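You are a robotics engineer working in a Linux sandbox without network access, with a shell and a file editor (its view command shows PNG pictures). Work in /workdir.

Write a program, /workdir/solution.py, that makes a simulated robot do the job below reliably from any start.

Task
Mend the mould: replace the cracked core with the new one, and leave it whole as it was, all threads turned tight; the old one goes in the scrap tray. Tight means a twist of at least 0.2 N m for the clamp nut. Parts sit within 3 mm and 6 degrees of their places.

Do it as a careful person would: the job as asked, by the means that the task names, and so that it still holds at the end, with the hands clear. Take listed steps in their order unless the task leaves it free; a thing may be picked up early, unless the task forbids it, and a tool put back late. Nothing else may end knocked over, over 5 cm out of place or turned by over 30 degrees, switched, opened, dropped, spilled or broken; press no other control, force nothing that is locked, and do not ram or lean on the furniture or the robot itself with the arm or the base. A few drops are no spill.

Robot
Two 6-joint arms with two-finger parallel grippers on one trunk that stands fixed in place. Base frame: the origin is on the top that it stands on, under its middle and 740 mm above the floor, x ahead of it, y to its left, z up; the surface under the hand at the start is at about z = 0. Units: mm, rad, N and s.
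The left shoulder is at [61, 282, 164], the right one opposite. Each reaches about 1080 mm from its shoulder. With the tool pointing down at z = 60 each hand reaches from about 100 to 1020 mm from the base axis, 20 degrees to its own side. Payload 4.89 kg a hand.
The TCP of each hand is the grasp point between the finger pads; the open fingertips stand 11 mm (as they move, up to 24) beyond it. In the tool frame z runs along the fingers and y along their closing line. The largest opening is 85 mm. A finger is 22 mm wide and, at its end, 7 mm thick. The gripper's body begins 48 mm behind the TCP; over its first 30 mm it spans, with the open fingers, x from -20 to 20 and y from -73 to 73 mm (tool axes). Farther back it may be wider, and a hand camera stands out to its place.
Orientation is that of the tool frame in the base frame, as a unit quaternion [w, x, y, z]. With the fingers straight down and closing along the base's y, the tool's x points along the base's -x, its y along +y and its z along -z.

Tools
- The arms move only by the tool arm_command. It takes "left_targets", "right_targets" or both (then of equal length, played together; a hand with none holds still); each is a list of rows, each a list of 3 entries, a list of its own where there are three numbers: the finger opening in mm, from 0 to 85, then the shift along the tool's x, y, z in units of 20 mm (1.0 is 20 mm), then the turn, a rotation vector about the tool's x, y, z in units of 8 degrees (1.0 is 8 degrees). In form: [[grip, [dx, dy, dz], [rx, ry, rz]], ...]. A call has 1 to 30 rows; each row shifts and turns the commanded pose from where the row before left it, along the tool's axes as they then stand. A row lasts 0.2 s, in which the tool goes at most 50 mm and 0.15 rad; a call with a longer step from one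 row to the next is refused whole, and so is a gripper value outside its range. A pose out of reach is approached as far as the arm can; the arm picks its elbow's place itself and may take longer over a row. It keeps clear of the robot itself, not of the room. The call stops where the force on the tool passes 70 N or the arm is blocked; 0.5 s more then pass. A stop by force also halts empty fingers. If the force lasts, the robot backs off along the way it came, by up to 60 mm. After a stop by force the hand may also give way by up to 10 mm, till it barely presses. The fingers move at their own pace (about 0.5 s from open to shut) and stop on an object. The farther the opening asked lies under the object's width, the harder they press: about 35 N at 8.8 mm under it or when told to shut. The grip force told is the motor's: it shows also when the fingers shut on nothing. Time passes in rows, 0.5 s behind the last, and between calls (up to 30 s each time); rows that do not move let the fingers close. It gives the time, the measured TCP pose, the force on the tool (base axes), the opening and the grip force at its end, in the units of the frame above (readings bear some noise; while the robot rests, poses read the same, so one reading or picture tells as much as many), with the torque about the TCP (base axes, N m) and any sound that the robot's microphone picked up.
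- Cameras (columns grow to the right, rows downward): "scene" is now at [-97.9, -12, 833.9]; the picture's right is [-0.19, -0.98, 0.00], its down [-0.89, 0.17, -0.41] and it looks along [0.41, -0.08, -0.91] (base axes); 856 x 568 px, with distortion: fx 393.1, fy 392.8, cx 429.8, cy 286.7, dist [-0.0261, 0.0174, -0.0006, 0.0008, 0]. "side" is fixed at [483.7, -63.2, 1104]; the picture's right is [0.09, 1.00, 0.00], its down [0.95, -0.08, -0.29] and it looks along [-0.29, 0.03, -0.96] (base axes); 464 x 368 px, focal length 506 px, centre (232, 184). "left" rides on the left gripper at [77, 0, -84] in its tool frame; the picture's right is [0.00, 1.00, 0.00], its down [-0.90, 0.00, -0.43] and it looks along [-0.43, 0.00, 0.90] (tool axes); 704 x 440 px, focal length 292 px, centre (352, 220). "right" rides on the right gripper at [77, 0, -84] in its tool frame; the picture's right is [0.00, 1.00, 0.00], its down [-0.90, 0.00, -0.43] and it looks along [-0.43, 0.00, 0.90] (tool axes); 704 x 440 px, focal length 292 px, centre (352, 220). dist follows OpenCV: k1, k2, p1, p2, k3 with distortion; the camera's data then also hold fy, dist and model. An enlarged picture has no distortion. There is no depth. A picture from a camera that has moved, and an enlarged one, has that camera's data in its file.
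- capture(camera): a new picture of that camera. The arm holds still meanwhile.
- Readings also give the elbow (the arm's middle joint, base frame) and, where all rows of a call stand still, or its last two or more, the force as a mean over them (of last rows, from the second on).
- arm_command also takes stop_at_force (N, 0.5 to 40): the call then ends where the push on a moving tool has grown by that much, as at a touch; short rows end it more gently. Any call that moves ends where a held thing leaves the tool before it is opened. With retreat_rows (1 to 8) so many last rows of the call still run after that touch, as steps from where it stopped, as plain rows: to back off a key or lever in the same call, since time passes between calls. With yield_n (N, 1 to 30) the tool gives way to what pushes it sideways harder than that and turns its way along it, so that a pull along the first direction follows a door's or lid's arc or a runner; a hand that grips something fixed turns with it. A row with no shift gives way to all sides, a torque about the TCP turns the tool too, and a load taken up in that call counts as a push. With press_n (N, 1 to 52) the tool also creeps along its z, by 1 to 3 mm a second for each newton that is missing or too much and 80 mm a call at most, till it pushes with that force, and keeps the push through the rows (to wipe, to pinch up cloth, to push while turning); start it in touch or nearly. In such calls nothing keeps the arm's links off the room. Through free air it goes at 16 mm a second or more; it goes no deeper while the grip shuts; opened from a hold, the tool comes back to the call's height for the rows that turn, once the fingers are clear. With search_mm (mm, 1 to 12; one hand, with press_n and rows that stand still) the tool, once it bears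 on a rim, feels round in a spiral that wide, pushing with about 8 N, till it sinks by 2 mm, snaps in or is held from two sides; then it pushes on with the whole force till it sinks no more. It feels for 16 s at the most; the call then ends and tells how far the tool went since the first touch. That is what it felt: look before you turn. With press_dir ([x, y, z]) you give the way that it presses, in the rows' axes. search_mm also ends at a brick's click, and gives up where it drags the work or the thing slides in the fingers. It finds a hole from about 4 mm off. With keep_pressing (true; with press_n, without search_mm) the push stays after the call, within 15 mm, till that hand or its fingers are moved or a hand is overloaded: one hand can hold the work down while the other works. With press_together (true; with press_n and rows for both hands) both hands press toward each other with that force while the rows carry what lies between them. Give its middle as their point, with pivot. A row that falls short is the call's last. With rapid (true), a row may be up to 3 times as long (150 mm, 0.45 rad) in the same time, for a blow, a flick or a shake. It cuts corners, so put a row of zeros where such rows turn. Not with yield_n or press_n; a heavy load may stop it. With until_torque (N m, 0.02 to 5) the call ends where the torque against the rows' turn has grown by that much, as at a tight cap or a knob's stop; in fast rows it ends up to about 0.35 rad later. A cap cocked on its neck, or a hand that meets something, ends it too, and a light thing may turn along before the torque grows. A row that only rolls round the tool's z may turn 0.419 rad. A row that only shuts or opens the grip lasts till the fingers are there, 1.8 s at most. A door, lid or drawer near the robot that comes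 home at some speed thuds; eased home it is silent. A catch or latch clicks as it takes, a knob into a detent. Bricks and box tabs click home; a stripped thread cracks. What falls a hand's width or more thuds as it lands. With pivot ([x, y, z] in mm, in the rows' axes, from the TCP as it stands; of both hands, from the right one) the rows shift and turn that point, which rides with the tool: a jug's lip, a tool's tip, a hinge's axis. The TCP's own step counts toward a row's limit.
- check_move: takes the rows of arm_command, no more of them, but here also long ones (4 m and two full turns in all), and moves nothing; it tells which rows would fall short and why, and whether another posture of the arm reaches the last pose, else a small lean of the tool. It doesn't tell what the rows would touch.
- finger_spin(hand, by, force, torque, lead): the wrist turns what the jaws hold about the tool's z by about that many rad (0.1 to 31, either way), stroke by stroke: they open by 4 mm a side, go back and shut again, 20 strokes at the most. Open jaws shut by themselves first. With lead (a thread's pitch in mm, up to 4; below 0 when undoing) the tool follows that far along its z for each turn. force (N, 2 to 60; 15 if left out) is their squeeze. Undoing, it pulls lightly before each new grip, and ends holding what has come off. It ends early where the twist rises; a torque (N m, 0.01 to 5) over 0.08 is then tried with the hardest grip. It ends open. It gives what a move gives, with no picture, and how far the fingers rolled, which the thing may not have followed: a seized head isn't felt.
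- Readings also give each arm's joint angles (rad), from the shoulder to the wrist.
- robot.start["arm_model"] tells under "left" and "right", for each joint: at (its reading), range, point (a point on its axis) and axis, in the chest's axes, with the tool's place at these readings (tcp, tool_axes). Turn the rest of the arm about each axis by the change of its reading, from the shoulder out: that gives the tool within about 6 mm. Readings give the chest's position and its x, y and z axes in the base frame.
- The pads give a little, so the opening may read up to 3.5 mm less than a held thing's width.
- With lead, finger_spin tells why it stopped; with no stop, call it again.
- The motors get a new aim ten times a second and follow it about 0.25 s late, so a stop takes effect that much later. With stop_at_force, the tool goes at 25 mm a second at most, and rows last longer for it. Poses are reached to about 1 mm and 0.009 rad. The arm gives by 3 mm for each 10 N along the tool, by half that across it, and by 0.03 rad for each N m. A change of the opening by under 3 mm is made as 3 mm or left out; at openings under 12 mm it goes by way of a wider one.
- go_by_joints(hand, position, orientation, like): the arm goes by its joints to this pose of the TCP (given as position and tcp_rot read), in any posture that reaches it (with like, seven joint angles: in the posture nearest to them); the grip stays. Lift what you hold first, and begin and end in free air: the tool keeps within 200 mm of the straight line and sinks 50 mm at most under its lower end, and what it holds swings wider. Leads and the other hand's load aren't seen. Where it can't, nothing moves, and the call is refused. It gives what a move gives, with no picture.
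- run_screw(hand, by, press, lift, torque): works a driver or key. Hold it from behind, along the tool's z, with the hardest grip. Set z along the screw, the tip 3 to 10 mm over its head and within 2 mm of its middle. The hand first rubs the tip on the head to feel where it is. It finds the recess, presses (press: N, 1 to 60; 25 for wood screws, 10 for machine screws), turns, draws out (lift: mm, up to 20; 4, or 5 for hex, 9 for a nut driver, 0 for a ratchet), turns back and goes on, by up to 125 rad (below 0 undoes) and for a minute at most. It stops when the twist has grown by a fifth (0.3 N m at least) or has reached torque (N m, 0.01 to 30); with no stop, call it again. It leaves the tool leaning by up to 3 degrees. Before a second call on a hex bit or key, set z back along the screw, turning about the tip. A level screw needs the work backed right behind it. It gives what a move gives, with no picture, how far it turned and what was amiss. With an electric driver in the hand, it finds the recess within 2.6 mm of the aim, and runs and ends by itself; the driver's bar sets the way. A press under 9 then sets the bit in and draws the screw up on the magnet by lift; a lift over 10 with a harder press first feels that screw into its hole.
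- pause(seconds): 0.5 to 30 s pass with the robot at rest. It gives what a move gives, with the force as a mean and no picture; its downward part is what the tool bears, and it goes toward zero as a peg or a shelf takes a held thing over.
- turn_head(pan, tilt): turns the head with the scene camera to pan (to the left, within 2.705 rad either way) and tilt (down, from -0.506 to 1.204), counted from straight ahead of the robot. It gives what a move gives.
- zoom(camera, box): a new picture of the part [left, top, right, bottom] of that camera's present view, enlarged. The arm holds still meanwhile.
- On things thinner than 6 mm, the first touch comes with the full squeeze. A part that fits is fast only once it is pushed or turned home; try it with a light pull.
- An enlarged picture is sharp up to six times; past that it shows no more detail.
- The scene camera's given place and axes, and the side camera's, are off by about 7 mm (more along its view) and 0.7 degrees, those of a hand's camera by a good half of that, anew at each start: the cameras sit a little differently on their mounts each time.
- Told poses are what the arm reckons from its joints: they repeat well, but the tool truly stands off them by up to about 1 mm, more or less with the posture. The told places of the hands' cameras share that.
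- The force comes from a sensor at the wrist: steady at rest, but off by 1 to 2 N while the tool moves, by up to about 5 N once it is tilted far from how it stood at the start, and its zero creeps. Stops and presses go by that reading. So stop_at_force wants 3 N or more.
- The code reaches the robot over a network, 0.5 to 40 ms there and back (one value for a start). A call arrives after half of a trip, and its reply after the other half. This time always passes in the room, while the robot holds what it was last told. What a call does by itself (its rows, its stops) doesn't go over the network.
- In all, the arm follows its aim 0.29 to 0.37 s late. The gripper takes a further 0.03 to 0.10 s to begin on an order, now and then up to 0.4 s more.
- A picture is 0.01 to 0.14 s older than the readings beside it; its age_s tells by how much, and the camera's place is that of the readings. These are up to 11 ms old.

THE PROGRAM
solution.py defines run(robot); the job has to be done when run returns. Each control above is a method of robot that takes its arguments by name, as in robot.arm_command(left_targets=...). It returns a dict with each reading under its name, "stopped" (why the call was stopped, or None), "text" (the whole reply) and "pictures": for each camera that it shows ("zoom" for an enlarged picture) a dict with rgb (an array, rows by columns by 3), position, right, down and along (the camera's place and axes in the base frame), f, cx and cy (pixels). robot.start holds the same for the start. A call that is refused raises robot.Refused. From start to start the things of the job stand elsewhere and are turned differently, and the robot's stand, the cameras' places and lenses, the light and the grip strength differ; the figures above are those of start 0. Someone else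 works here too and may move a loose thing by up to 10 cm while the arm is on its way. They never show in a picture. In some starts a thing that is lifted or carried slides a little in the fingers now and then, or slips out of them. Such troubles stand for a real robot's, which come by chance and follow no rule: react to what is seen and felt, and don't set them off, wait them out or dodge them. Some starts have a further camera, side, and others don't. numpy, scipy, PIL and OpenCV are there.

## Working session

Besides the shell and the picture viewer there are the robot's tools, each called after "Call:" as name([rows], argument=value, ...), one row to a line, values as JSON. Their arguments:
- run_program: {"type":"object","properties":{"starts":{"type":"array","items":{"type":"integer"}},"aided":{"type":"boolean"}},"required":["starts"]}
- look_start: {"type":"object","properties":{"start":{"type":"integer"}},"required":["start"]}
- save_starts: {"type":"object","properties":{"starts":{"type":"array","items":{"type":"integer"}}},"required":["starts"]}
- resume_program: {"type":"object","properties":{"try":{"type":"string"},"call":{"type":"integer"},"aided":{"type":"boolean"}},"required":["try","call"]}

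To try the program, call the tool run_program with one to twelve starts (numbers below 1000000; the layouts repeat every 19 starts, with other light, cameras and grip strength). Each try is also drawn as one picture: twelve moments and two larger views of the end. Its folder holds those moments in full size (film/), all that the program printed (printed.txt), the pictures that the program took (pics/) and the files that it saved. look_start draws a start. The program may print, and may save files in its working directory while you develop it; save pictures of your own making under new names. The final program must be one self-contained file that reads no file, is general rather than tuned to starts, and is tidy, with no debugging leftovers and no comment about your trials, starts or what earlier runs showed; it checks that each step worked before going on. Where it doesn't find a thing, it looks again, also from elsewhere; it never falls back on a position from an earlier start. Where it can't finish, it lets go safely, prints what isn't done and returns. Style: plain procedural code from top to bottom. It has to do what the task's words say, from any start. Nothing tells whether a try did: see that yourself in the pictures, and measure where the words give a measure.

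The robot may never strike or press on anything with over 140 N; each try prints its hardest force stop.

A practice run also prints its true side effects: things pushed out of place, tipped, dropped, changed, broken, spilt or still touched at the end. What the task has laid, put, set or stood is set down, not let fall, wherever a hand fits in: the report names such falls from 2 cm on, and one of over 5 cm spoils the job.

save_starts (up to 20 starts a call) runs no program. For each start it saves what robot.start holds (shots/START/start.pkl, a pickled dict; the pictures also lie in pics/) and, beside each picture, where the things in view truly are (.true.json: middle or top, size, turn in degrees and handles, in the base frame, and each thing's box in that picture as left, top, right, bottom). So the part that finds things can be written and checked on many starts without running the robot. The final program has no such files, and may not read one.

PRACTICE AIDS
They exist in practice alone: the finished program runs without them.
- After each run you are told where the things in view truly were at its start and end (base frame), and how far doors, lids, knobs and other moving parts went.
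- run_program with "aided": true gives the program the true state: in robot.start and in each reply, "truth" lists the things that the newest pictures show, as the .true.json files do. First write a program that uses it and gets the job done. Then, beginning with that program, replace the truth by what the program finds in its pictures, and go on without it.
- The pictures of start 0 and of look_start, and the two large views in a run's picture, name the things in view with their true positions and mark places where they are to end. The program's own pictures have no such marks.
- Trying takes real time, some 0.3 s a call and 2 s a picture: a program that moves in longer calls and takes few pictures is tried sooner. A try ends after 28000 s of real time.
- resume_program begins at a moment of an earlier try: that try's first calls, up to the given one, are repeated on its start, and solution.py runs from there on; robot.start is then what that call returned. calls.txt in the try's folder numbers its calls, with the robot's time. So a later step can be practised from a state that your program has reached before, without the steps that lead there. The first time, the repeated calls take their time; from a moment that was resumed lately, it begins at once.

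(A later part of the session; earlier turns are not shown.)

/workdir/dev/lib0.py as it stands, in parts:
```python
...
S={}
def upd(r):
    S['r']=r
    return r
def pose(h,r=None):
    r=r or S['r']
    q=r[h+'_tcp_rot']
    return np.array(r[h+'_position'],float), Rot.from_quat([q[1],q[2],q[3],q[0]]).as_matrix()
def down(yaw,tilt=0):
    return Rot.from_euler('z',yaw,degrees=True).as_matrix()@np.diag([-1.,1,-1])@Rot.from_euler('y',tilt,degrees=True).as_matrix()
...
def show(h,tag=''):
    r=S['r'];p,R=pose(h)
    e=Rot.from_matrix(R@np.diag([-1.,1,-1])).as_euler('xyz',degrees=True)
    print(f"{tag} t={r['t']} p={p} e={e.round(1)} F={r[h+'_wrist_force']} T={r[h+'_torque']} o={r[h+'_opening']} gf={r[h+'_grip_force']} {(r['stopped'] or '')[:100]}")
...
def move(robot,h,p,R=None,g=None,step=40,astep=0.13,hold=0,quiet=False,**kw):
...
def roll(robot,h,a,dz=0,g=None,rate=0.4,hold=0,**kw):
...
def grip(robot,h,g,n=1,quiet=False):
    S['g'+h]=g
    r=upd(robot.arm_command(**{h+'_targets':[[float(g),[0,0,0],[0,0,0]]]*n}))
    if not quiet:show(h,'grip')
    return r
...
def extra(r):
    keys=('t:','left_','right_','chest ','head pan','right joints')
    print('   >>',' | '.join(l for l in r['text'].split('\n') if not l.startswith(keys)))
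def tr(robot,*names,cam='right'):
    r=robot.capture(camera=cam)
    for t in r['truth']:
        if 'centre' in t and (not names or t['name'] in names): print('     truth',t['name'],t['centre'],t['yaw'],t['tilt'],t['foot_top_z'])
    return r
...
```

View /workdir/pics/m.png

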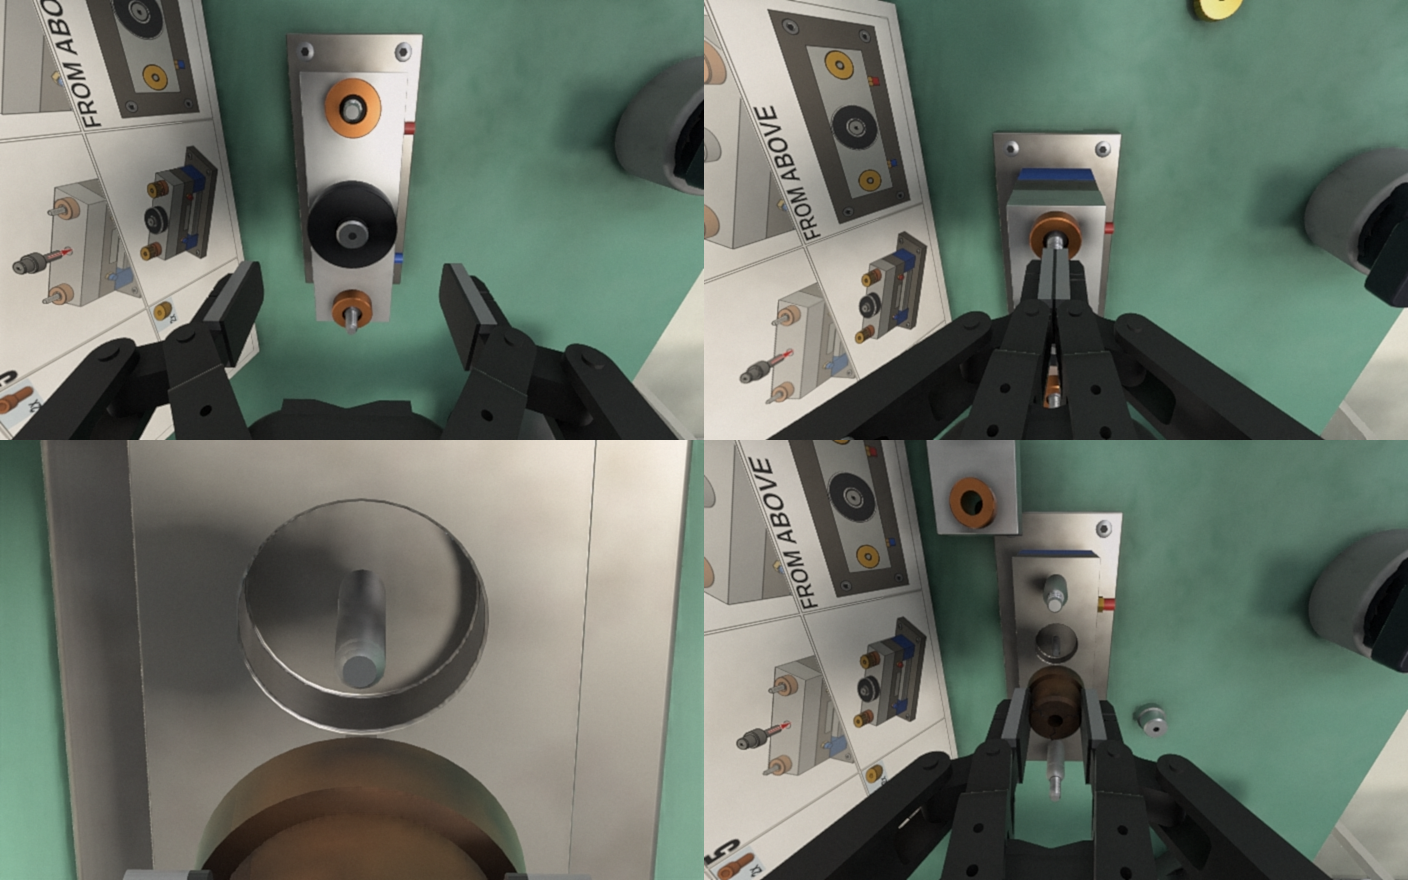

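```bash
cd /workdir/dev; cat > e5.py <<'EOF'
def run(robot):
    upd(robot.start)
    h='right'
    S['gright']=45
    tr(robot,'clamp nut')
    for z in (120,80,60,45):
        move(robot,h,[250,-150,z],down(90),45)
        r=tr(robot,'clamp nut')
    move(robot,h,[250,-150,27],down(90),45,step=3,stop_at_force=5)
    r=tr(robot,'clamp nut')
EOF
cat lib0.py e5.py > ../solution.py
```

```text
(no output)
```

Call:
resume_program(try="008_start0", call=114, aided=true)

```text
start 0: the program ran to its end; ended at 645 s after 11 calls; force stops 0; side effects: none; picture: runs/009_start0/film.png
truly, at the start (base frame, mm): new core middle [175.0, 134.0, 13.0], turned -77.0 degrees; cavity plate middle [275.0, 50.0, 83.0], turned -90.0 degrees; sprue bush middle [275.0, 50.0, 94.0], turned -90.0 degrees; locating ring middle [275.0, 50.0, 104.0], turned -90.0 degrees; guide bush middle [275.0, 118.0, 89.0], turned -90.0 degrees; guide bush middle [275.0, -18.0, 89.0], turned -90.0 degrees; clamp nut middle [275.0, 118.0, 114.0], turned -90.0 degrees; clamp nut middle [275.0, -18.0, 114.0], turned -90.0 degrees; scrap tray top [370.0, -290.0, 4.0], turned -90.0 degrees; leaflet middle [485.0, 64.0, 133.0], turned -91.0 degrees; scrap tray middle [370.0, -290.0, 16.0], turned -90.0 degrees
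truly, at the end (base frame, mm): new core middle [275.0, 24.0, 73.0], turned 14.0 degrees; cavity plate middle [274.0, 50.0, 83.0], turned -90.0 degrees; sprue bush middle [275.0, 49.0, 94.0], turned -80.0 degrees; locating ring middle [275.0, 49.0, 104.0], turned -85.0 degrees; guide bush middle [275.0, 118.0, 89.0], turned -149.0 degrees; guide bush middle [275.0, -18.0, 89.0], turned -49.0 degrees; clamp nut middle [170.0, -149.0, 8.0], turned -96.0 degrees; clamp nut middle [180.0, -190.0, 8.0], turned 91.0 degrees; scrap tray top [370.0, -290.0, 4.0], turned -90.0 degrees; scrap tray middle [370.0, -290.0, 16.0], turned -90.0 degrees; leaflet middle [485.0, 64.0, 133.0], turned -91.0 degrees
     truth clamp nut [170.0, -149.0, 8.0] -96.0 0 [0.0, 15.0]
     truth clamp nut [250.0, -150.0, 8.0] 89.0 0 [0.0, 15.0]
move t=640.4 p=[ 250.7 -150.4  119.8] e=[ 0.1  0.1 90.2] F=[0.0, 1.0, 0.8] T=[-0.15, 0.01, 0.01] o=44.9 gf=0.1 
     truth clamp nut [170.0, -149.0, 8.0] -96.0 0 [0.0, 15.0]
     truth clamp nut [250.0, -150.0, 8.0] 89.0 0 [0.0, 15.0]
move t=641.3 p=[ 251.3 -151.1   80.3] e=[ 0.1  0.1 90.2] F=[-0.5, 0.8, 0.8] T=[-0.12, -0.07, 0.02] o=44.9 gf=0.1 
     truth clamp nut [170.0, -149.0, 8.0] -96.0 0 [0.0, 15.0]
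     truth clamp nut [242.0, -155.0, 8.0] 89.0 1 [0.0, 15.0]
move t=642.2 p=[ 250.4 -150.4   60.4] e=[ 0.1  0.1 90.2] F=[0.2, 1.2, 1.3] T=[-0.16, 0.05, 0.01] o=44.9 gf=0.0 
     truth clamp nut [170.0, -149.0, 8.0] -96.0 0 [0.0, 15.0]
     truth clamp nut [180.0, -190.0, 8.0] 91.0 0 [0.0, 15.0]
move t=643.1 p=[ 250.8 -150.4   45.3] e=[ 0.1  0.1 90.2] F=[0.0, 1.1, 1.0] T=[-0.17, 0.0, 0.02] o=44.9 gf=0.0 
     truth clamp nut [170.0, -149.0, 8.0] -96.0 0 [0.0, 15.0]
     truth clamp nut [180.0, -190.0, 8.0] 91.0 0 [0.0, 15.0]
move t=645.0 p=[ 250.8 -151.5   26.8] e=[ 0.2 -0.  90.2] F=[-0.2, 1.5, 0.9] T=[-0.23, 0.0, 0.0] o=44.9 gf=0.0 
     truth clamp nut [170.0, -149.0, 8.0] -96.0 0 [0.0, 15.0]
     truth clamp nut [180.0, -190.0, 8.0] 91.0 0 [0.0, 15.0]
```

```bash
cd /workdir/dev; cat > e6.py <<'EOF'
def run(robot):
    upd(robot.start)
    h='right'
    S['gright']=45
    move(robot,h,[250,-150,70],down(90),45)
    move(robot,h,[180,-190,70],down(0),45)
    move(robot,h,[180,-190,27],step=3,stop_at_force=5)
    grip(robot,h,0,2)
    move(robot,h,[180,-190,170])
    move(robot,h,[275,-18,170],down(90))
    move(robot,h,[275,-18,152],down(180),hold=1)
    tr(robot,'clamp nut')
    move(robot,h,[275,-18,130],step=1,stop_at_force=4)
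    tr(robot,'clamp nut')
    for i in range(9):
        r=roll(robot,h,5.0,0,press_n=3,until_torque=0.3);extra(r)
        tr(robot,'clamp nut')
        if r['stopped']:break
        grip(robot,h,40)
        p,R=pose(h)
        roll(robot,h,-5.0)
        move(robot,h,[275,-18,p[2]],down(180),quiet=True)
        grip(robot,h,0)
    upd(robot.pause(seconds=0.5));show(h)
    for i in range(8):
        roll(robot,h,0.03,0,hold=3)
    tr(robot,'clamp nut')
EOF
cat lib0.py e6.py > ../solution.py
```

```text
(no output)
```

Call:
resume_program(try="009_start0", call=125, aided=true)

```text
start 0: the program ran to its end; ended at 717 s after 46 calls; force stops 0; side effects: none; picture: runs/010_start0/film.png
truly, at the start (base frame, mm): new core middle [175.0, 134.0, 13.0], turned -77.0 degrees; cavity plate middle [275.0, 50.0, 83.0], turned -90.0 degrees; sprue bush middle [275.0, 50.0, 94.0], turned -90.0 degrees; locating ring middle [275.0, 50.0, 104.0], turned -90.0 degrees; guide bush middle [275.0, 118.0, 89.0], turned -90.0 degrees; guide bush middle [275.0, -18.0, 89.0], turned -90.0 degrees; clamp nut middle [275.0, 118.0, 114.0], turned -90.0 degrees; clamp nut middle [275.0, -18.0, 114.0], turned -90.0 degrees; scrap tray top [370.0, -290.0, 4.0], turned -90.0 degrees; leaflet middle [485.0, 64.0, 133.0], turned -91.0 degrees; scrap tray middle [370.0, -290.0, 16.0], turned -90.0 degrees
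truly, at the end (base frame, mm): cavity plate middle [274.0, 50.0, 83.0], turned -90.0 degrees; sprue bush middle [275.0, 49.0, 94.0], turned -80.0 degrees; locating ring middle [275.0, 49.0, 104.0], turned -85.0 degrees; guide bush middle [275.0, 118.0, 89.0], turned -149.0 degrees; guide bush middle [275.0, -18.0, 89.0], turned -49.0 degrees; clamp nut middle [170.0, -150.0, 8.0], turned -96.0 degrees; clamp nut middle [181.0, -188.0, 8.0], turned 90.0 degrees; cracked core middle [370.0, -289.0, 17.0], turned -180.0 degrees; scrap tray top [370.0, -290.0, 4.0], turned -90.0 degrees; leaflet middle [485.0, 64.0, 133.0], turned -91.0 degrees; scrap tray middle [370.0, -290.0, 16.0], turned -90.0 degrees
 e=[   0.2    0.  -106.8] F=[-0.3, 1.3, 0.5] T=[-0.21, -0.01, -0.02] o=40.0 gf=0.1 
roll t=691.9 p=[275.1 -18.4 145.1] e=[ -0.    0.1 179.8] F=[-0.2, 0.9, 0.1] T=[-0.14, -0.02, -0.01] o=40.0 gf=0.1 
grip t=693.8 p=[275.2 -17.4 145.7] e=[   0.1    0.1 -179.8] F=[0.1, 0.6, 2.5] T=[-0.19, 0.09, -0.02] o=0.0 gf=28.8 
roll t=697.3 p=[275.1 -17.  145.6] e=[   0.1   -0.1 -106.6] F=[0.0, 3.5, 3.7] T=[-0.19, -0.05, 0.0] o=0.0 gf=28.2 
   >> 
     truth clamp nut [170.0, -150.0, 8.0] -96.0 0 [0.0, 15.0]
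     truth clamp nut [181.0, -188.0, 8.0] 90.0 0 [0.0, 15.0]
grip t=698.4 p=[275.1 -17.4 145.1] e=[   0.1    0.1 -106.4] F=[-0.1, 1.1, 0.7] T=[-0.17, 0.01, -0.01] o=40.0 gf=0.0 
roll t=701.6 p=[275.  -17.2 144.7] e=[   0.1   -0.  -179.8] F=[0.2, 1.1, 0.8] T=[-0.16, 0.05, 0.0] o=40.0 gf=0.0 
grip t=703.8 p=[274.8 -17.9 145. ] e=[  0.    0.1 180. ] F=[-0.4, 2.8, 1.3] T=[-0.12, -0.04, 0.01] o=4.8 gf=34.8 
roll t=704.8 p=[274.9 -18.1 145.7] e=[  0.1   0.  162.6] F=[-0.1, 1.2, 1.6] T=[-0.22, -0.04, -0.01] o=0.0 gf=28.4 stopped in row 3 (right hand): the held thing left the tool; the commanded pose is now the measured 
   >> stopped in row 3 (right hand): the held thing left the tool; the commanded pose is now the measured one
     truth clamp nut [170.0, -150.0, 8.0] -96.0 0 [0.0, 15.0]
     truth clamp nut [181.0, -188.0, 8.0] 90.0 0 [0.0, 15.0]
 t=705.9 p=[274.8 -17.9 145.7] e=[  0.1   0.  163. ] F=[-0.3, 1.2, 0.8] T=[-0.19, -0.03, -0.02] o=0.0 gf=28.4 
roll t=707.3 p=[274.8 -17.9 145.7] e=[  0.1   0.  161.2] F=[-0.1, 1.6, 0.3] T=[-0.24, 0.01, -0.02] o=0.0 gf=27.3 
roll t=708.8 p=[274.8 -17.9 145.7] e=[  0.1   0.  159.6] F=[0.0, 1.0, 0.9] T=[-0.14, 0.01, -0.01] o=0.0 gf=27.5 
roll t=710.2 p=[274.8 -17.9 145.7] e=[  0.1   0.  157.9] F=[-0.5, 0.7, 0.4] T=[-0.11, -0.06, -0.01] o=0.0 gf=27.8 
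roll t=711.6 p=[274.8 -17.9 145.7] e=[  0.1   0.  156.2] F=[-0.3, 1.2, 0.8] T=[-0.17, -0.03, 0.0] o=0.0 gf=28.6 
roll t=713.1 p=[274.8 -17.9 145.7] e=[  0.1   0.  154.3] F=[-0.3, 1.0, 0.5] T=[-0.15, -0.01, -0.01] o=0.0 gf=28.1 
roll t=714.5 p=[274.8 -17.9 145.7] e=[  0.1   0.  152.8] F=[-0.2, 0.8, 0.1] T=[-0.13, 0.02, -0.02] o=0.0 gf=28.6 
roll t=716.0 p=[274.8 -17.9 145.7] e=[  0.1   0.  151. ] F=[-0.5, 1.0, 0.4] T=[-0.14, -0.05, -0.01] o=0.0 gf=28.3 
roll t=717.5 p=[274.8 -17.8 145.7] e=[  0.1   0.  149.4] F=[-0.5, 1.7, 0.2] T=[-0.25, -0.05, 0.01] o=0.0 gf=28.6 
     truth clamp nut [170.0, -150.0, 8.0] -96.0 0 [0.0, 15.0]
     truth clamp nut [181.0, -188.0, 8.0] 90.0 0 [0.0, 15.0]
```

```bash
cd /workdir; d=$(ls -d runs/* | tail -1); cat $d/printed.txt | grep -v '170.0, -149' | cut -c1-190 | head -52; tail -1 $d/calls.txt
```

```text
move t=646.1 p=[ 249.4 -150.    70.6] e=[ 0.   0.  90.1] F=[0.1, 0.9, 0.1] T=[-0.15, 0.02, 0.0] o=44.9 gf=0.1 
move t=649.4 p=[ 180.  -189.8   70.2] e=[-0.  -0.3  0.2] F=[-0.1, 1.4, 0.2] T=[-0.2, 0.0, 0.0] o=44.9 gf=0.1 
move t=652.6 p=[ 180.5 -189.6   37.1] e=[-0.  -0.3  0.3] F=[-0.6, 1.1, 2.1] T=[-0.16, -0.01, 0.0] o=44.9 gf=0.2 stopped in row 14 (right hand): the force on the tool changed by as much as wa
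grip t=654.1 p=[ 180.7 -189.5   38.7] e=[-0.1 -0.2  0. ] F=[-0.7, 0.5, 8.1] T=[-0.25, 0.15, 0.01] o=0.0 gf=25.0 
move t=655.1 p=[ 179.8 -190.1  103. ] e=[-0.1 -0.5 -0.1] F=[0.0, 1.8, 0.3] T=[-0.28, 0.0, -0.02] o=0.0 gf=28.4 stopped in row 3 (right hand): the held thing left the tool; the commanded pose
move t=658.4 p=[274.6 -17.8 169.4] e=[ 0.   0.2 90.1] F=[-0.1, 0.9, 0.5] T=[-0.14, 0.0, 0.0] o=0.0 gf=28.1 
move t=661.9 p=[275.5 -18.  151.3] e=[  0.1   0.1 179.8] F=[0.1, 1.0, 1.1] T=[-0.14, 0.02, 0.02] o=0.0 gf=28.1 
     truth clamp nut [170.0, -150.0, 8.0] -96.0 0 [0.0, 15.0]
     truth clamp nut [181.0, -188.0, 8.0] 90.0 0 [0.0, 15.0]
move t=664.1 p=[275.4 -17.7 145.6] e=[  0.1   0.1 179.7] F=[0.0, 1.1, 1.3] T=[-0.16, 0.0, 0.0] o=0.0 gf=28.0 stopped in row 8 (right hand): the force on the tool changed by as much as was as
     truth clamp nut [170.0, -150.0, 8.0] -96.0 0 [0.0, 15.0]
     truth clamp nut [181.0, -188.0, 8.0] 90.0 0 [0.0, 15.0]
roll t=667.6 p=[275.2 -17.6 145.6] e=[  -0.2   -0.  -106.7] F=[0.0, 0.9, 1.2] T=[-0.13, 0.03, 0.01] o=0.0 gf=27.7 
   >> 
     truth clamp nut [170.0, -150.0, 8.0] -96.0 0 [0.0, 15.0]
     truth clamp nut [181.0, -188.0, 8.0] 90.0 0 [0.0, 15.0]
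grip t=668.7 p=[275.2 -17.6 145.5] e=[  -0.2   -0.  -106.7] F=[0.1, 0.8, 0.5] T=[-0.13, 0.04, 0.02] o=40.0 gf=0.1 
roll t=672.0 p=[275.1 -17.4 145.3] e=[  0.1  -0.2 179.9] F=[0.0, 0.9, 1.3] T=[-0.14, 0.01, 0.0] o=40.0 gf=0.1 
grip t=673.9 p=[275.2 -18.7 145.7] e=[   0.1   -0.2 -179.7] F=[-0.6, 1.2, 2.0] T=[-0.17, 0.01, -0.01] o=0.0 gf=28.4 
roll t=677.4 p=[274.9 -18.3 145.7] e=[  -0.2   -0.  -106.7] F=[0.1, 1.2, 1.1] T=[-0.17, 0.04, -0.02] o=0.0 gf=28.1 
   >> 
     truth clamp nut [170.0, -150.0, 8.0] -96.0 0 [0.0, 15.0]
     truth clamp nut [181.0, -188.0, 8.0] 90.0 0 [0.0, 15.0]
grip t=678.5 p=[274.9 -18.3 145.6] e=[  -0.2   -0.  -106.2] F=[0.0, 1.2, 0.6] T=[-0.18, 0.03, -0.02] o=40.0 gf=0.1 
roll t=681.7 p=[274.7 -18.2 145.2] e=[  -0.1    0.  -179.7] F=[0.3, 0.9, 0.8] T=[-0.16, 0.06, -0.01] o=40.0 gf=0.0 
grip t=683.8 p=[275.7 -18.4 145.5] e=[ -0.1  -0.  179.7] F=[-0.3, 0.9, 2.5] T=[-0.25, 0.04, -0.01] o=0.0 gf=27.8 
roll t=687.4 p=[275.2 -18.6 145.5] e=[   0.2    0.  -106.8] F=[-0.3, 1.0, 0.8] T=[-0.19, -0.03, -0.02] o=0.0 gf=28.0 
   >> 
     truth clamp nut [170.0, -150.0, 8.0] -96.0 0 [0.0, 15.0]
     truth clamp nut [181.0, -188.0, 8.0] 90.0 0 [0.0, 15.0]
grip t=688.6 p=[275.2 -18.6 145.5] e=[   0.2    0.  -106.8] F=[-0.3, 1.3, 0.5] T=[-0.21, -0.01, -0.02] o=40.0 gf=0.1 
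roll t=691.9 p=[275.1 -18.4 145.1] e=[ -0.    0.1 179.8] F=[-0.2, 0.9, 0.1] T=[-0.14, -0.02, -0.01] o=40.0 gf=0.1 
grip t=693.8 p=[275.2 -17.4 145.7] e=[   0.1    0.1 -179.8] F=[0.1, 0.6, 2.5] T=[-0.19, 0.09, -0.02] o=0.0 gf=28.8 
roll t=697.3 p=[275.1 -17.  145.6] e=[   0.1   -0.1 -106.6] F=[0.0, 3.5, 3.7] T=[-0.19, -0.05, 0.0] o=0.0 gf=28.2 
   >> 
     truth clamp nut [170.0, -150.0, 8.0] -96.0 0 [0.0, 15.0]
     truth clamp nut [181.0, -188.0, 8.0] 90.0 0 [0.0, 15.0]
grip t=698.4 p=[275.1 -17.4 145.1] e=[   0.1    0.1 -106.4] F=[-0.1, 1.1, 0.7] T=[-0.17, 0.01, -0.01] o=40.0 gf=0.0 
roll t=701.6 p=[275.  -17.2 144.7] e=[   0.1   -0.  -179.8] F=[0.2, 1.1, 0.8] T=[-0.16, 0.05, 0.0] o=40.0 gf=0.0 
grip t=703.8 p=[274.8 -17.9 145. ] e=[  0.    0.1 180. ] F=[-0.4, 2.8, 1.3] T=[-0.12, -0.04, 0.01] o=4.8 gf=34.8 
roll t=704.8 p=[274.9 -18.1 145.7] e=[  0.1   0.  162.6] F=[-0.1, 1.2, 1.6] T=[-0.22, -0.04, -0.01] o=0.0 gf=28.4 stopped in row 3 (right hand): the held thing left the tool; the commanded p
   >> stopped in row 3 (right hand): the held thing left the tool; the commanded pose is now the measured one
     truth clamp nut [170.0, -150.0, 8.0] -96.0 0 [0.0, 15.0]
     truth clamp nut [181.0, -188.0, 8.0] 90.0 0 [0.0, 15.0]
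 t=705.9 p=[274.8 -17.9 145.7] e=[  0.1   0.  163. ] F=[-0.3, 1.2, 0.8] T=[-0.19, -0.03, -0.02] o=0.0 gf=28.4 
roll t=707.3 p=[274.8 -17.9 145.7] e=[  0.1   0.  161.2] F=[-0.1, 1.6, 0.3] T=[-0.24, 0.01, -0.02] o=0.0 gf=27.3 
roll t=708.8 p=[274.8 -17.9 145.7] e=[  0.1   0.  159.6] F=[0.0, 1.0, 0.9] T=[-0.14, 0.01, -0.01] o=0.0 gf=27.5 
roll t=710.2 p=[274.8 -17.9 145.7] e=[  0.1   0.  157.9] F=[-0.5, 0.7, 0.4] T=[-0.11, -0.06, -0.01] o=0.0 gf=27.8 
roll t=711.6 p=[274.8 -17.9 145.7] e=[  0.1   0.  156.2] F=[-0.3, 1.2, 0.8] T=[-0.17, -0.03, 0.0] o=0.0 gf=28.6 
roll t=713.1 p=[274.8 -17.9 145.7] e=[  0.1   0.  154.3] F=[-0.3, 1.0, 0.5] T=[-0.15, -0.01, -0.01] o=0.0 gf=28.1 
roll t=714.5 p=[274.8 -17.9 145.7] e=[  0.1   0.  152.8] F=[-0.2, 0.8, 0.1] T=[-0.13, 0.02, -0.02] o=0.0 gf=28.6 
roll t=716.0 p=[274.8 -17.9 145.7] e=[  0.1   0.  151. ] F=[-0.5, 1.0, 0.4] T=[-0.14, -0.05, -0.01] o=0.0 gf=28.3 
171 717.5 s capture
```

```bash
cd /workdir/dev; sed -i 's/\[180,-190,70\],down(0)/[180,-190,70],down(100)/; s/^    move(robot,h,\[180,-190,170\])/    assert S["r"]["right_opening"]>20\n    move(robot,h,[180,-190,170])/' e6.py
sed -i "s/        if r\['stopped'\]:break/        assert r['right_opening']>20\n        if r['stopped']:break/" e6.py; cat lib0.py e6.py > ../solution.py
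```

```text
(no output)
```

Call:
resume_program(try="009_start0", call=125, aided=true)

```text
start 0: the program ran to its end; ended at 758 s after 70 calls; force stops 0; side effects: mould nut1 is still touched; picture: runs/011_start0/film.png
truly, at the start (base frame, mm): new core middle [175.0, 134.0, 13.0], turned -77.0 degrees; cavity plate middle [275.0, 50.0, 83.0], turned -90.0 degrees; sprue bush middle [275.0, 50.0, 94.0], turned -90.0 degrees; locating ring middle [275.0, 50.0, 104.0], turned -90.0 degrees; guide bush middle [275.0, 118.0, 89.0], turned -90.0 degrees; guide bush middle [275.0, -18.0, 89.0], turned -90.0 degrees; clamp nut middle [275.0, 118.0, 114.0], turned -90.0 degrees; clamp nut middle [275.0, -18.0, 114.0], turned -90.0 degrees; scrap tray top [370.0, -290.0, 4.0], turned -90.0 degrees; leaflet middle [485.0, 64.0, 133.0], turned -91.0 degrees; scrap tray middle [370.0, -290.0, 16.0], turned -90.0 degrees
truly, at the end (base frame, mm): cavity plate middle [275.0, 50.0, 83.0], turned -90.0 degrees; sprue bush middle [275.0, 50.0, 94.0], turned -80.0 degrees; locating ring middle [275.0, 49.0, 104.0], turned -84.0 degrees; guide bush middle [275.0, 118.0, 89.0], turned -149.0 degrees; guide bush middle [275.0, -18.0, 89.0], turned -139.0 degrees; clamp nut middle [170.0, -149.0, 8.0], turned -96.0 degrees; clamp nut middle [275.0, -18.0, 113.0], turned -77.0 degrees; cracked core middle [370.0, -289.0, 17.0], turned -180.0 degrees; scrap tray top [370.0, -290.0, 4.0], turned -90.0 degrees; leaflet middle [485.0, 64.0, 133.0], turned -91.0 degrees; scrap tray middle [370.0, -290.0, 16.0], turned -90.0 degrees
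1 -18.7 130.4] e=[   0.1   -0.1 -106.1] F=[-0.1, 1.5, 1.0] T=[-0.22, 0.01, 0.0] o=40.5 gf=0.0 
roll t=730.7 p=[273.9 -14.6 130.1] e=[  -0.6   -0.1 -179.8] F=[0.0, 1.1, 0.7] T=[-0.15, 0.03, 0.01] o=40.7 gf=0.2 
grip t=732.6 p=[273.9 -17.7 129.5] e=[  0.    0.  179.7] F=[0.0, -13.2, 0.0] T=[-0.3, -0.04, 0.01] o=27.1 gf=34.8 
roll t=736.1 p=[275.1 -18.7 129.2] e=[   0.     0.  -106.6] F=[2.1, -13.2, 2.1] T=[-0.48, 0.0, 0.03] o=27.6 gf=34.7 
   >> 
     truth clamp nut [170.0, -149.0, 8.0] -96.0 0 [0.0, 15.0]
     truth clamp nut [275.0, -18.0, 114.0] 43.0 0 [106.0, 121.0]
grip t=737.6 p=[275.1 -18.7 129.2] e=[  -0.     0.2 -106.6] F=[0.1, 1.1, 0.1] T=[-0.17, 0.05, 0.0] o=40.5 gf=0.1 
roll t=740.9 p=[273.8 -14.1 129. ] e=[ -0.7  -0.3 179.9] F=[0.1, 1.3, 0.8] T=[-0.18, 0.04, -0.01] o=40.5 gf=0.0 
grip t=742.8 p=[274.2 -17.7 129.3] e=[ -0.1  -0.2 179.7] F=[-0.1, -16.1, 3.5] T=[-0.43, -0.03, 0.0] o=26.5 gf=34.5 
roll t=745.2 p=[276.2 -16.1 129.7] e=[-0.1 -0.2 64.5] F=[0.4, 1.1, 0.1] T=[-0.17, 0.03, -0.29] o=26.5 gf=34.0 stopped in row 7 (right hand): the torque grew by the amount asked; the commanded pose is now the me
   >> stopped in row 7 (right hand): the torque grew by the amount asked; the commanded pose is now the measured one
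     truth clamp nut [170.0, -149.0, 8.0] -96.0 0 [0.0, 15.0]
     truth clamp nut [275.0, -18.0, 113.0] -71.0 0 [106.0, 121.0]
 t=746.3 p=[276.1 -16.1 129.7] e=[-0.1 -0.1 66.2] F=[0.9, 1.4, 0.6] T=[-0.16, -0.01, -0.12] o=26.5 gf=34.8 
roll t=747.7 p=[276.2 -16.  129.7] e=[-0.1 -0.1 65.1] F=[0.3, 1.4, 0.4] T=[-0.19, -0.02, 0.18] o=26.5 gf=34.7 
roll t=749.2 p=[276.3 -16.  129.7] e=[-0.1 -0.1 63.3] F=[0.4, 1.2, 0.3] T=[-0.19, -0.02, 0.16] o=26.5 gf=35.0 
roll t=750.6 p=[276.4 -16.  129.7] e=[ 0.  -0.2 61.6] F=[0.0, 0.9, 1.0] T=[-0.17, -0.05, 0.19] o=26.5 gf=35.3 
roll t=752.1 p=[276.4 -16.  129.7] e=[-0.1 -0.1 59.8] F=[0.0, 1.0, 0.7] T=[-0.19, -0.06, 0.16] o=26.5 gf=34.1 
roll t=753.5 p=[276.5 -16.  129.7] e=[-0.1 -0.1 58.4] F=[-0.3, 2.1, 0.6] T=[-0.15, -0.1, 0.31] o=26.5 gf=35.1 
roll t=755.0 p=[276.6 -16.  129.7] e=[ 0.  -0.2 56.9] F=[-0.1, 1.7, 0.5] T=[-0.23, -0.06, 0.34] o=26.9 gf=34.4 
roll t=756.4 p=[276.6 -16.  129.6] e=[-0.1 -0.2 55. ] F=[3.8, -0.6, 1.0] T=[-0.04, 0.11, 0.25] o=26.9 gf=34.6 
roll t=757.9 p=[276.6 -16.1 129.6] e=[-0.1 -0.2 53.5] F=[3.4, -0.4, 0.8] T=[-0.3, -0.15, 0.39] o=26.9 gf=34.6 
     truth clamp nut [170.0, -149.0, 8.0] -96.0 0 [0.0, 15.0]
     truth clamp nut [275.0, -18.0, 113.0] -77.0 0 [106.0, 121.0]
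```

```bash
cd /workdir; d=$(ls -d runs/* | tail -1); cat $d/printed.txt | grep -v '170.0, -1' | grep -v '>> $' | grep -v 'o=4[0-9]\.' | cut -c1-150 | head -32; tail -1 $d/calls.txt
```

```text
grip t=652.3 p=[ 180.4 -189.7   26.8] e=[ 0.   0.3 99.7] F=[0.2, 1.2, 1.1] T=[-0.2, 0.08, 0.01] o=27.1 gf=34.7 
move t=653.7 p=[ 179.4 -189.   169.7] e=[ 0.   0.3 99.7] F=[0.1, 1.3, -0.3] T=[-0.19, 0.02, 0.0] o=27.1 gf=34.6 
move t=655.6 p=[275.3 -17.1 169.1] e=[-0.2  0.2 89.8] F=[-0.1, 1.2, -0.2] T=[-0.18, -0.01, 0.0] o=27.1 gf=34.9 
move t=659.0 p=[275.1 -17.  151. ] e=[  0.1   0.3 179.7] F=[-0.1, 1.0, 0.6] T=[-0.15, 0.01, 0.0] o=27.1 gf=34.6 
     truth clamp nut [276.0, -17.0, 132.0] 170.0 0 [124.0, 139.0]
move t=660.9 p=[275.2 -17.2 146.8] e=[  0.1   0.3 179.7] F=[-0.9, 0.8, 1.3] T=[-0.2, -0.09, 0.01] o=27.1 gf=35.2 stopped in row 7 (right hand): the fo
     truth clamp nut [275.0, -17.0, 127.0] 170.0 0 [120.0, 135.0]
roll t=664.5 p=[275.5 -18.  140.8] e=[   0.    -0.3 -106.8] F=[-0.9, -3.8, 3.7] T=[-0.14, 0.22, 0.03] o=26.9 gf=34.9 
     truth clamp nut [275.0, -18.0, 121.0] -118.0 0 [113.0, 128.0]
grip t=671.2 p=[275.3 -17.7 140.1] e=[   0.3    0.1 -179.5] F=[0.4, -1.0, 1.1] T=[-0.3, 0.07, -0.01] o=27.6 gf=34.4 
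roll t=674.8 p=[275.4 -17.9 139.2] e=[   0.    -0.2 -106.5] F=[-0.2, -3.2, 1.2] T=[-0.16, 0.08, 0.0] o=27.6 gf=34.6 
     truth clamp nut [275.0, -18.0, 120.0] -45.0 0 [112.0, 127.0]
grip t=681.6 p=[274.5 -18.  138.6] e=[  -0.1    0.2 -179.7] F=[1.2, -2.0, 0.7] T=[-0.17, 0.0, 0.01] o=26.9 gf=35.0 
roll t=685.2 p=[275.1 -18.6 137.5] e=[   0.    -0.3 -106.3] F=[2.0, -2.6, 4.0] T=[-0.39, 0.14, 0.02] o=26.5 gf=34.5 
     truth clamp nut [275.0, -18.0, 119.0] 29.0 0 [111.0, 126.0]
grip t=691.8 p=[274.8 -17.9 137. ] e=[  -0.5    0.3 -179.4] F=[0.0, -4.1, 1.6] T=[-0.35, 0.03, 0.01] o=27.6 gf=34.7 
roll t=695.3 p=[275.2 -18.5 136. ] e=[   0.4   -0.  -105.9] F=[0.7, -6.4, 4.7] T=[-0.43, 0.11, 0.03] o=27.6 gf=34.5 
     truth clamp nut [275.0, -18.0, 118.0] 102.0 0 [110.0, 125.0]
grip t=702.0 p=[274.9 -18.  134.8] e=[  -0.5   -0.1 -180. ] F=[0.7, -4.1, 1.1] T=[-0.25, -0.06, 0.0] o=26.9 gf=35.1 
roll t=705.5 p=[275.2 -18.3 134. ] e=[   0.1    0.1 -106.1] F=[1.2, -6.7, 3.6] T=[-0.43, -0.1, 0.03] o=26.9 gf=35.1 
     truth clamp nut [275.0, -18.0, 117.0] 178.0 0 [109.0, 124.0]
grip t=707.0 p=[275.2 -18.4 134. ] e=[   0.1    0.1 -106.3] F=[-0.1, 0.9, 0.2] T=[-0.15, -0.01, -0.01] o=39.6 gf=0.0 
roll t=710.3 p=[274.4 -16.1 133.3] e=[  -0.6   -0.1 -179.7] F=[-0.1, 1.2, 0.4] T=[-0.18, 0.01, -0.01] o=39.6 gf=0.2 
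grip t=712.2 p=[274.1 -18.  132.9] e=[ -0.3  -0.  179.7] F=[0.4, -5.8, 1.1] T=[-0.36, 0.04, 0.01] o=27.6 gf=34.4 
roll t=715.7 p=[275.  -18.8 131.9] e=[  -0.1   -0.1 -106.8] F=[2.8, -10.0, 1.8] T=[-0.45, -0.12, 0.01] o=27.6 gf=35.2 
     truth clamp nut [275.0, -18.0, 116.0] -108.0 0 [108.0, 123.0]
grip t=722.4 p=[274.2 -18.  131.4] e=[  -0.2    0.1 -179.8] F=[0.8, -10.3, 1.9] T=[-0.35, 0.01, -0.02] o=26.5 gf=35.2 
roll t=725.9 p=[275.1 -18.7 130.4] e=[   0.1   -0.1 -106.1] F=[2.6, -13.3, 2.8] T=[-0.54, 0.12, 0.03] o=26.5 gf=34.6 
     truth clamp nut [275.0, -18.0, 115.0] -32.0 0 [107.0, 122.0]
grip t=732.6 p=[273.9 -17.7 129.5] e=[  0.    0.  179.7] F=[0.0, -13.2, 0.0] T=[-0.3, -0.04, 0.01] o=27.1 gf=34.8 
roll t=736.1 p=[275.1 -18.7 129.2] e=[   0.     0.  -106.6] F=[2.1, -13.2, 2.1] T=[-0.48, 0.0, 0.03] o=27.6 gf=34.7 
     truth clamp nut [275.0, -18.0, 114.0] 43.0 0 [106.0, 121.0]
195 757.9 s capture
```

```bash
cd /workdir/dev; tail -17 ../runs/011_start0/calls.txt | tr '\n' ';'; cat > e7.py <<'EOF'
def yawof(robot):
    r=robot.capture(camera='right')
    return [(t['yaw'],t['centre']) for t in r['truth'] if t['name'] in('clamp nut','guide bush') and abs(t['centre'][1]+18)<5]
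def run(robot):
    upd(robot.start)
    h='right'
    grip(robot,h,45,2)
    move(robot,h,[275,-18,132],down(180),45,hold=2)
    move(robot,h,[275,-18,132],down(180),45,hold=2)
    grip(robot,h,0,2)
    print(yawof(robot))
    roll(robot,h,1.2,0.2,rate=0.2)
    for tq in (0.05,0.1,0.15,0.2,0.3,0.4,0.5,0.6,0.8,1.0,1.3):
        grip(robot,h,36,1,quiet=True);S['cright']=None
        p,R=pose(h)
        move(robot,h,[275,-18,132],R,36,hold=1,quiet=True)
        grip(robot,h,0,2,quiet=True)
        r=roll(robot,h,0.9,0,rate=0.03,until_torque=tq)
        print('   tq',tq,yawof(robot))
        if 'crack' in r['text'] or 'sound' in r['text']:extra(r)
EOF
cat lib0.py e7.py > ../solution.py
```

```text
179 736.1 s capture;180 737.6 s arm_command;181 740.9 s arm_command;182 741.7 s arm_command;183 742.8 s arm_command;184 745.2 s arm_command;185 745.2 s capture;186 746.3 s pause;187 747.7 s arm_command;188 749.2 s arm_command;189 750.6 s arm_command;190 752.1 s arm_command;191 753.5 s arm_command;192 755.0 s arm_command;193 756.4 s arm_command;194 757.9 s arm_command;195 757.9 s capture;
```

```bash
cd /workdir/dev; sed -i 's/^    grip(robot,h,45,2)/    grip(robot,h,45,2);roll(robot,h,-5.0);S["cright"]=None/' e7.py; cat lib0.py e7.py > ../solution.py
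```

```text
(no output)
```

Call:
resume_program(try="011_start0", call=179, aided=true)

```text
start 0: the program crashed; ended at 751 s after 11 calls; force stops 0; side effects: mould nut1 is still touched; picture: runs/012_start0/film.png
truly, at the start (base frame, mm): new core middle [175.0, 134.0, 13.0], turned -77.0 degrees; cavity plate middle [275.0, 50.0, 83.0], turned -90.0 degrees; sprue bush middle [275.0, 50.0, 94.0], turned -90.0 degrees; locating ring middle [275.0, 50.0, 104.0], turned -90.0 degrees; guide bush middle [275.0, 118.0, 89.0], turned -90.0 degrees; guide bush middle [275.0, -18.0, 89.0], turned -90.0 degrees; clamp nut middle [275.0, 118.0, 114.0], turned -90.0 degrees; clamp nut middle [275.0, -18.0, 114.0], turned -90.0 degrees; scrap tray top [370.0, -290.0, 4.0], turned -90.0 degrees; leaflet middle [485.0, 64.0, 133.0], turned -91.0 degrees; scrap tray middle [370.0, -290.0, 16.0], turned -90.0 degrees
truly, at the end (base frame, mm): cavity plate middle [275.0, 50.0, 83.0], turned -90.0 degrees; sprue bush middle [275.0, 50.0, 94.0], turned -80.0 degrees; locating ring middle [275.0, 49.0, 104.0], turned -84.0 degrees; guide bush middle [275.0, 118.0, 89.0], turned -149.0 degrees; guide bush middle [275.0, -18.0, 89.0], turned -98.0 degrees; clamp nut middle [170.0, -149.0, 8.0], turned -96.0 degrees; clamp nut middle [275.0, -18.0, 114.0], turned -26.0 degrees; cracked core middle [370.0, -289.0, 17.0], turned -180.0 degrees; scrap tray top [370.0, -290.0, 4.0], turned -90.0 degrees; leaflet middle [485.0, 64.0, 133.0], turned -91.0 degrees; scrap tray middle [370.0, -290.0, 16.0], turned -90.0 degrees
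grip t=737.8 p=[275.1 -18.6 129.3] e=[  -0.     0.2 -106.6] F=[0.1, 1.1, 0.1] T=[-0.16, 0.03, -0.01] o=45.3 gf=0.1 
roll t=741.1 p=[274.1 -13.9 128.8] e=[ -0.7  -0.1 179.8] F=[-0.2, 0.9, 0.2] T=[-0.14, -0.01, 0.0] o=45.3 gf=0.1 
move t=742.3 p=[275.3 -18.6 131.9] e=[ -0.2  -0.1 179.7] F=[-0.5, 1.5, -0.2] T=[-0.23, -0.06, -0.01] o=45.3 gf=0.0 
move t=743.6 p=[275.3 -18.6 131.9] e=[ -0.2  -0.1 179.7] F=[-0.5, 1.7, 0.3] T=[-0.24, -0.05, -0.01] o=45.3 gf=0.0 
grip t=744.9 p=[275.3 -18.2 132.2] e=[ -0.2  -0.1 179.8] F=[-0.6, 3.6, 0.9] T=[-0.21, -0.06, 0.0] o=26.9 gf=35.0 
[(-98.0, [275.0, -18.0, 89.0]), (43.0, [275.0, -18.0, 114.0])]
roll t=746.7 p=[275.2 -17.7 131.7] e=[ -0.2  -0.1 111. ] F=[0.3, 5.6, 0.1] T=[-0.03, -0.11, 0.03] o=26.9 gf=34.2 
Traceback (most recent call last):
  File "solution.py", line 92, in run
    r=roll(robot,h,0.9,0,rate=0.03,until_torque=tq)
  File "solution.py", line 47, in roll
    r=upd(robot.arm_command(**{h+'_targets':[[float(g),[0,0,dz/n/20],[0,0,np.degrees(a)/n/8]]]*n+[[float(g),[0,0,0],[0,0,0]]]*hold},**kw))
          ~~~~~~~~~~~~~~~~~^^^^^^^^^^^^^^^^^^^^^^^^^^^^^^^^^^^^^^^^^^^^^^^^^^^^^^^^^^^^^^^^^^^^^^^^^^^^^^^^^^^^^^^^^^^^^^^^^^^^^^^^^^^^^^
Refused: the rows must be a list of 1 to 30 entries
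```

```bash
cd /workdir; d=$(ls -d runs/* | tail -1); cat $d/printed.txt | cut -c1-150 | head -20
```

```text
grip t=737.8 p=[275.1 -18.6 129.3] e=[  -0.     0.2 -106.6] F=[0.1, 1.1, 0.1] T=[-0.16, 0.03, -0.01] o=45.3 gf=0.1 
roll t=741.1 p=[274.1 -13.9 128.8] e=[ -0.7  -0.1 179.8] F=[-0.2, 0.9, 0.2] T=[-0.14, -0.01, 0.0] o=45.3 gf=0.1 
move t=742.3 p=[275.3 -18.6 131.9] e=[ -0.2  -0.1 179.7] F=[-0.5, 1.5, -0.2] T=[-0.23, -0.06, -0.01] o=45.3 gf=0.0 
move t=743.6 p=[275.3 -18.6 131.9] e=[ -0.2  -0.1 179.7] F=[-0.5, 1.7, 0.3] T=[-0.24, -0.05, -0.01] o=45.3 gf=0.0 
grip t=744.9 p=[275.3 -18.2 132.2] e=[ -0.2  -0.1 179.8] F=[-0.6, 3.6, 0.9] T=[-0.21, -0.06, 0.0] o=26.9 gf=35.0 
[(-98.0, [275.0, -18.0, 89.0]), (43.0, [275.0, -18.0, 114.0])]
roll t=746.7 p=[275.2 -17.7 131.7] e=[ -0.2  -0.1 111. ] F=[0.3, 5.6, 0.1] T=[-0.03, -0.11, 0.03] o=26.9 gf=34.2 
Traceback (most recent call last):
  File "solution.py", line 92, in run
    r=roll(robot,h,0.9,0,rate=0.03,until_torque=tq)
  File "solution.py", line 47, in roll
    r=upd(robot.arm_command(**{h+'_targets':[[float(g),[0,0,dz/n/20],[0,0,np.degrees(a)/n/8]]]*n+[[float(g),[0,0,0],[0,0,0]]]*hold},**kw))
          ~~~~~~~~~~~~~~~~~^^^^^^^^^^^^^^^^^^^^^^^^^^^^^^^^^^^^^^^^^^^^^^^^^^^^^^^^^^^^^^^^^^^^^^^^^^^^^^^^^^^^^^^^^^^^^^^^^^^^^^^^^^^^^^
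```

```bash
cd /workdir/dev; sed -i 's/roll(robot,h,0.9,0,rate=0.03,/roll(robot,h,0.85,0,rate=0.03,/; s/p,R=pose(h)$/p,R=pose(h);R=down(np.degrees(np.arctan2(-R[1,0],-R[0,0])));move(robot,h,p+[0,0,1],R,36,hold=1,quiet=True);S["cright"]=None/' e7.py; cat lib0.py e7.py > ../solution.py
```

```text
(no output)
```

Call:
resume_program(try="011_start0", call=179, aided=true)

```text
start 0: the program ran to its end; ended at 844 s after 73 calls; force stops 0; side effects: mould nut1 is still touched; picture: runs/013_start0/film.png
truly, at the start (base frame, mm): new core middle [175.0, 134.0, 13.0], turned -77.0 degrees; cavity plate middle [275.0, 50.0, 83.0], turned -90.0 degrees; sprue bush middle [275.0, 50.0, 94.0], turned -90.0 degrees; locating ring middle [275.0, 50.0, 104.0], turned -90.0 degrees; guide bush middle [275.0, 118.0, 89.0], turned -90.0 degrees; guide bush middle [275.0, -18.0, 89.0], turned -90.0 degrees; clamp nut middle [275.0, 118.0, 114.0], turned -90.0 degrees; clamp nut middle [275.0, -18.0, 114.0], turned -90.0 degrees; scrap tray top [370.0, -290.0, 4.0], turned -90.0 degrees; leaflet middle [485.0, 64.0, 133.0], turned -91.0 degrees; scrap tray middle [370.0, -290.0, 16.0], turned -90.0 degrees
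truly, at the end (base frame, mm): cavity plate middle [275.0, 50.0, 83.0], turned -90.0 degrees; sprue bush middle [275.0, 50.0, 94.0], turned -80.0 degrees; locating ring middle [275.0, 49.0, 104.0], turned -84.0 degrees; guide bush middle [275.0, 118.0, 89.0], turned -149.0 degrees; guide bush middle [275.0, -18.0, 89.0], turned -101.0 degrees; clamp nut middle [170.0, -149.0, 8.0], turned -96.0 degrees; clamp nut middle [275.0, -18.0, 113.0], turned -84.0 degrees; cracked core middle [370.0, -289.0, 17.0], turned -180.0 degrees; scrap tray top [370.0, -290.0, 4.0], turned -90.0 degrees; leaflet middle [485.0, 64.0, 133.0], turned -91.0 degrees; scrap tray middle [370.0, -290.0, 16.0], turned -90.0 degrees
 [275.0, -18.0, 114.0])]
roll t=761.9 p=[275.4 -17.6 132.1] e=[ 0.2 -0.1 88.3] F=[-0.3, 1.6, 1.1] T=[-0.23, -0.01, -0.09] o=26.9 gf=35.3 stopped in row 5 (right hand): the torque grew by the amount asked; the commanded pose is now the me
   tq 0.1 [(-98.0, [275.0, -18.0, 89.0]), (-48.0, [275.0, -18.0, 114.0])]
roll t=767.5 p=[275.4 -17.7 132.2] e=[-0.2 -0.1 85.7] F=[-0.1, 1.2, 0.5] T=[-0.22, -0.02, -0.12] o=26.9 gf=34.5 stopped in row 3 (right hand): the torque grew by the amount asked; the commanded pose is now the me
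   tq 0.15 [(-98.0, [275.0, -18.0, 89.0]), (-51.0, [275.0, -18.0, 114.0])]
roll t=774.3 p=[275.5 -17.7 132.2] e=[ 0.2  0.  79.7] F=[0.0, 1.2, 0.8] T=[-0.15, 0.06, -0.17] o=26.9 gf=34.9 stopped in row 5 (right hand): the torque grew by the amount asked; the commanded pose is now the me
   tq 0.2 [(-98.0, [275.0, -18.0, 89.0]), (-57.0, [275.0, -18.0, 113.0])]
roll t=780.9 p=[275.2 -17.7 132.4] e=[-0.3  0.1 74.4] F=[-0.4, 0.8, 0.9] T=[-0.22, -0.02, -0.2] o=26.9 gf=35.0 stopped in row 5 (right hand): the torque grew by the amount asked; the commanded pose is now the me
   tq 0.3 [(-98.0, [275.0, -18.0, 89.0]), (-62.0, [275.0, -18.0, 113.0])]
roll t=789.0 p=[275.  -18.3 132.2] e=[-0.1 -0.1 64.6] F=[-0.5, 1.7, 0.8] T=[-0.21, -0.06, -0.27] o=26.9 gf=34.4 stopped in row 8 (right hand): the torque grew by the amount asked; the commanded pose is now the me
   tq 0.4 [(-99.0, [275.0, -18.0, 89.0]), (-69.0, [275.0, -18.0, 113.0])]
roll t=796.5 p=[275.1 -18.  132.2] e=[-0.1 -0.1 57.4] F=[-0.7, 1.4, 0.7] T=[-0.19, -0.08, -0.19] o=26.9 gf=34.5 stopped in row 7 (right hand): the torque grew by the amount asked; the commanded pose is now the me
   tq 0.5 [(-99.0, [275.0, -18.0, 89.0]), (-75.0, [275.0, -18.0, 113.0])]
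roll t=809.4 p=[275.1 -17.8 132.1] e=[0.  0.5 9.6] F=[-0.4, 1.4, 0.8] T=[-0.3, -0.1, 0.27] o=27.6 gf=34.1 
   tq 0.6 [(-100.0, [275.0, -18.0, 89.0]), (-79.0, [275.0, -18.0, 113.0])]
roll t=821.5 p=[275.1 -17.4 132.1] e=[ -0.    0.1 -38.6] F=[-0.6, 1.6, 0.6] T=[-0.18, -0.12, 0.45] o=26.9 gf=34.5 
   tq 0.8 [(-100.0, [275.0, -18.0, 89.0]), (-81.0, [275.0, -18.0, 113.0])]
roll t=833.2 p=[275.3 -17.2 131.8] e=[  0.1  -0.2 -88.1] F=[-0.4, 1.1, 1.1] T=[-0.18, -0.05, 0.22] o=27.6 gf=35.3 
   tq 1.0 [(-101.0, [275.0, -18.0, 89.0]), (-83.0, [275.0, -18.0, 113.0])]
roll t=844.1 p=[275.3 -18.3 132.5] e=[  -1.1    0.  -131.2] F=[-12.5, 14.5, 0.3] T=[-0.17, 0.02, 0.3] o=26.9 gf=34.4 
   tq 1.3 [(-101.0, [275.0, -18.0, 89.0]), (-84.0, [275.0, -18.0, 113.0])]
```

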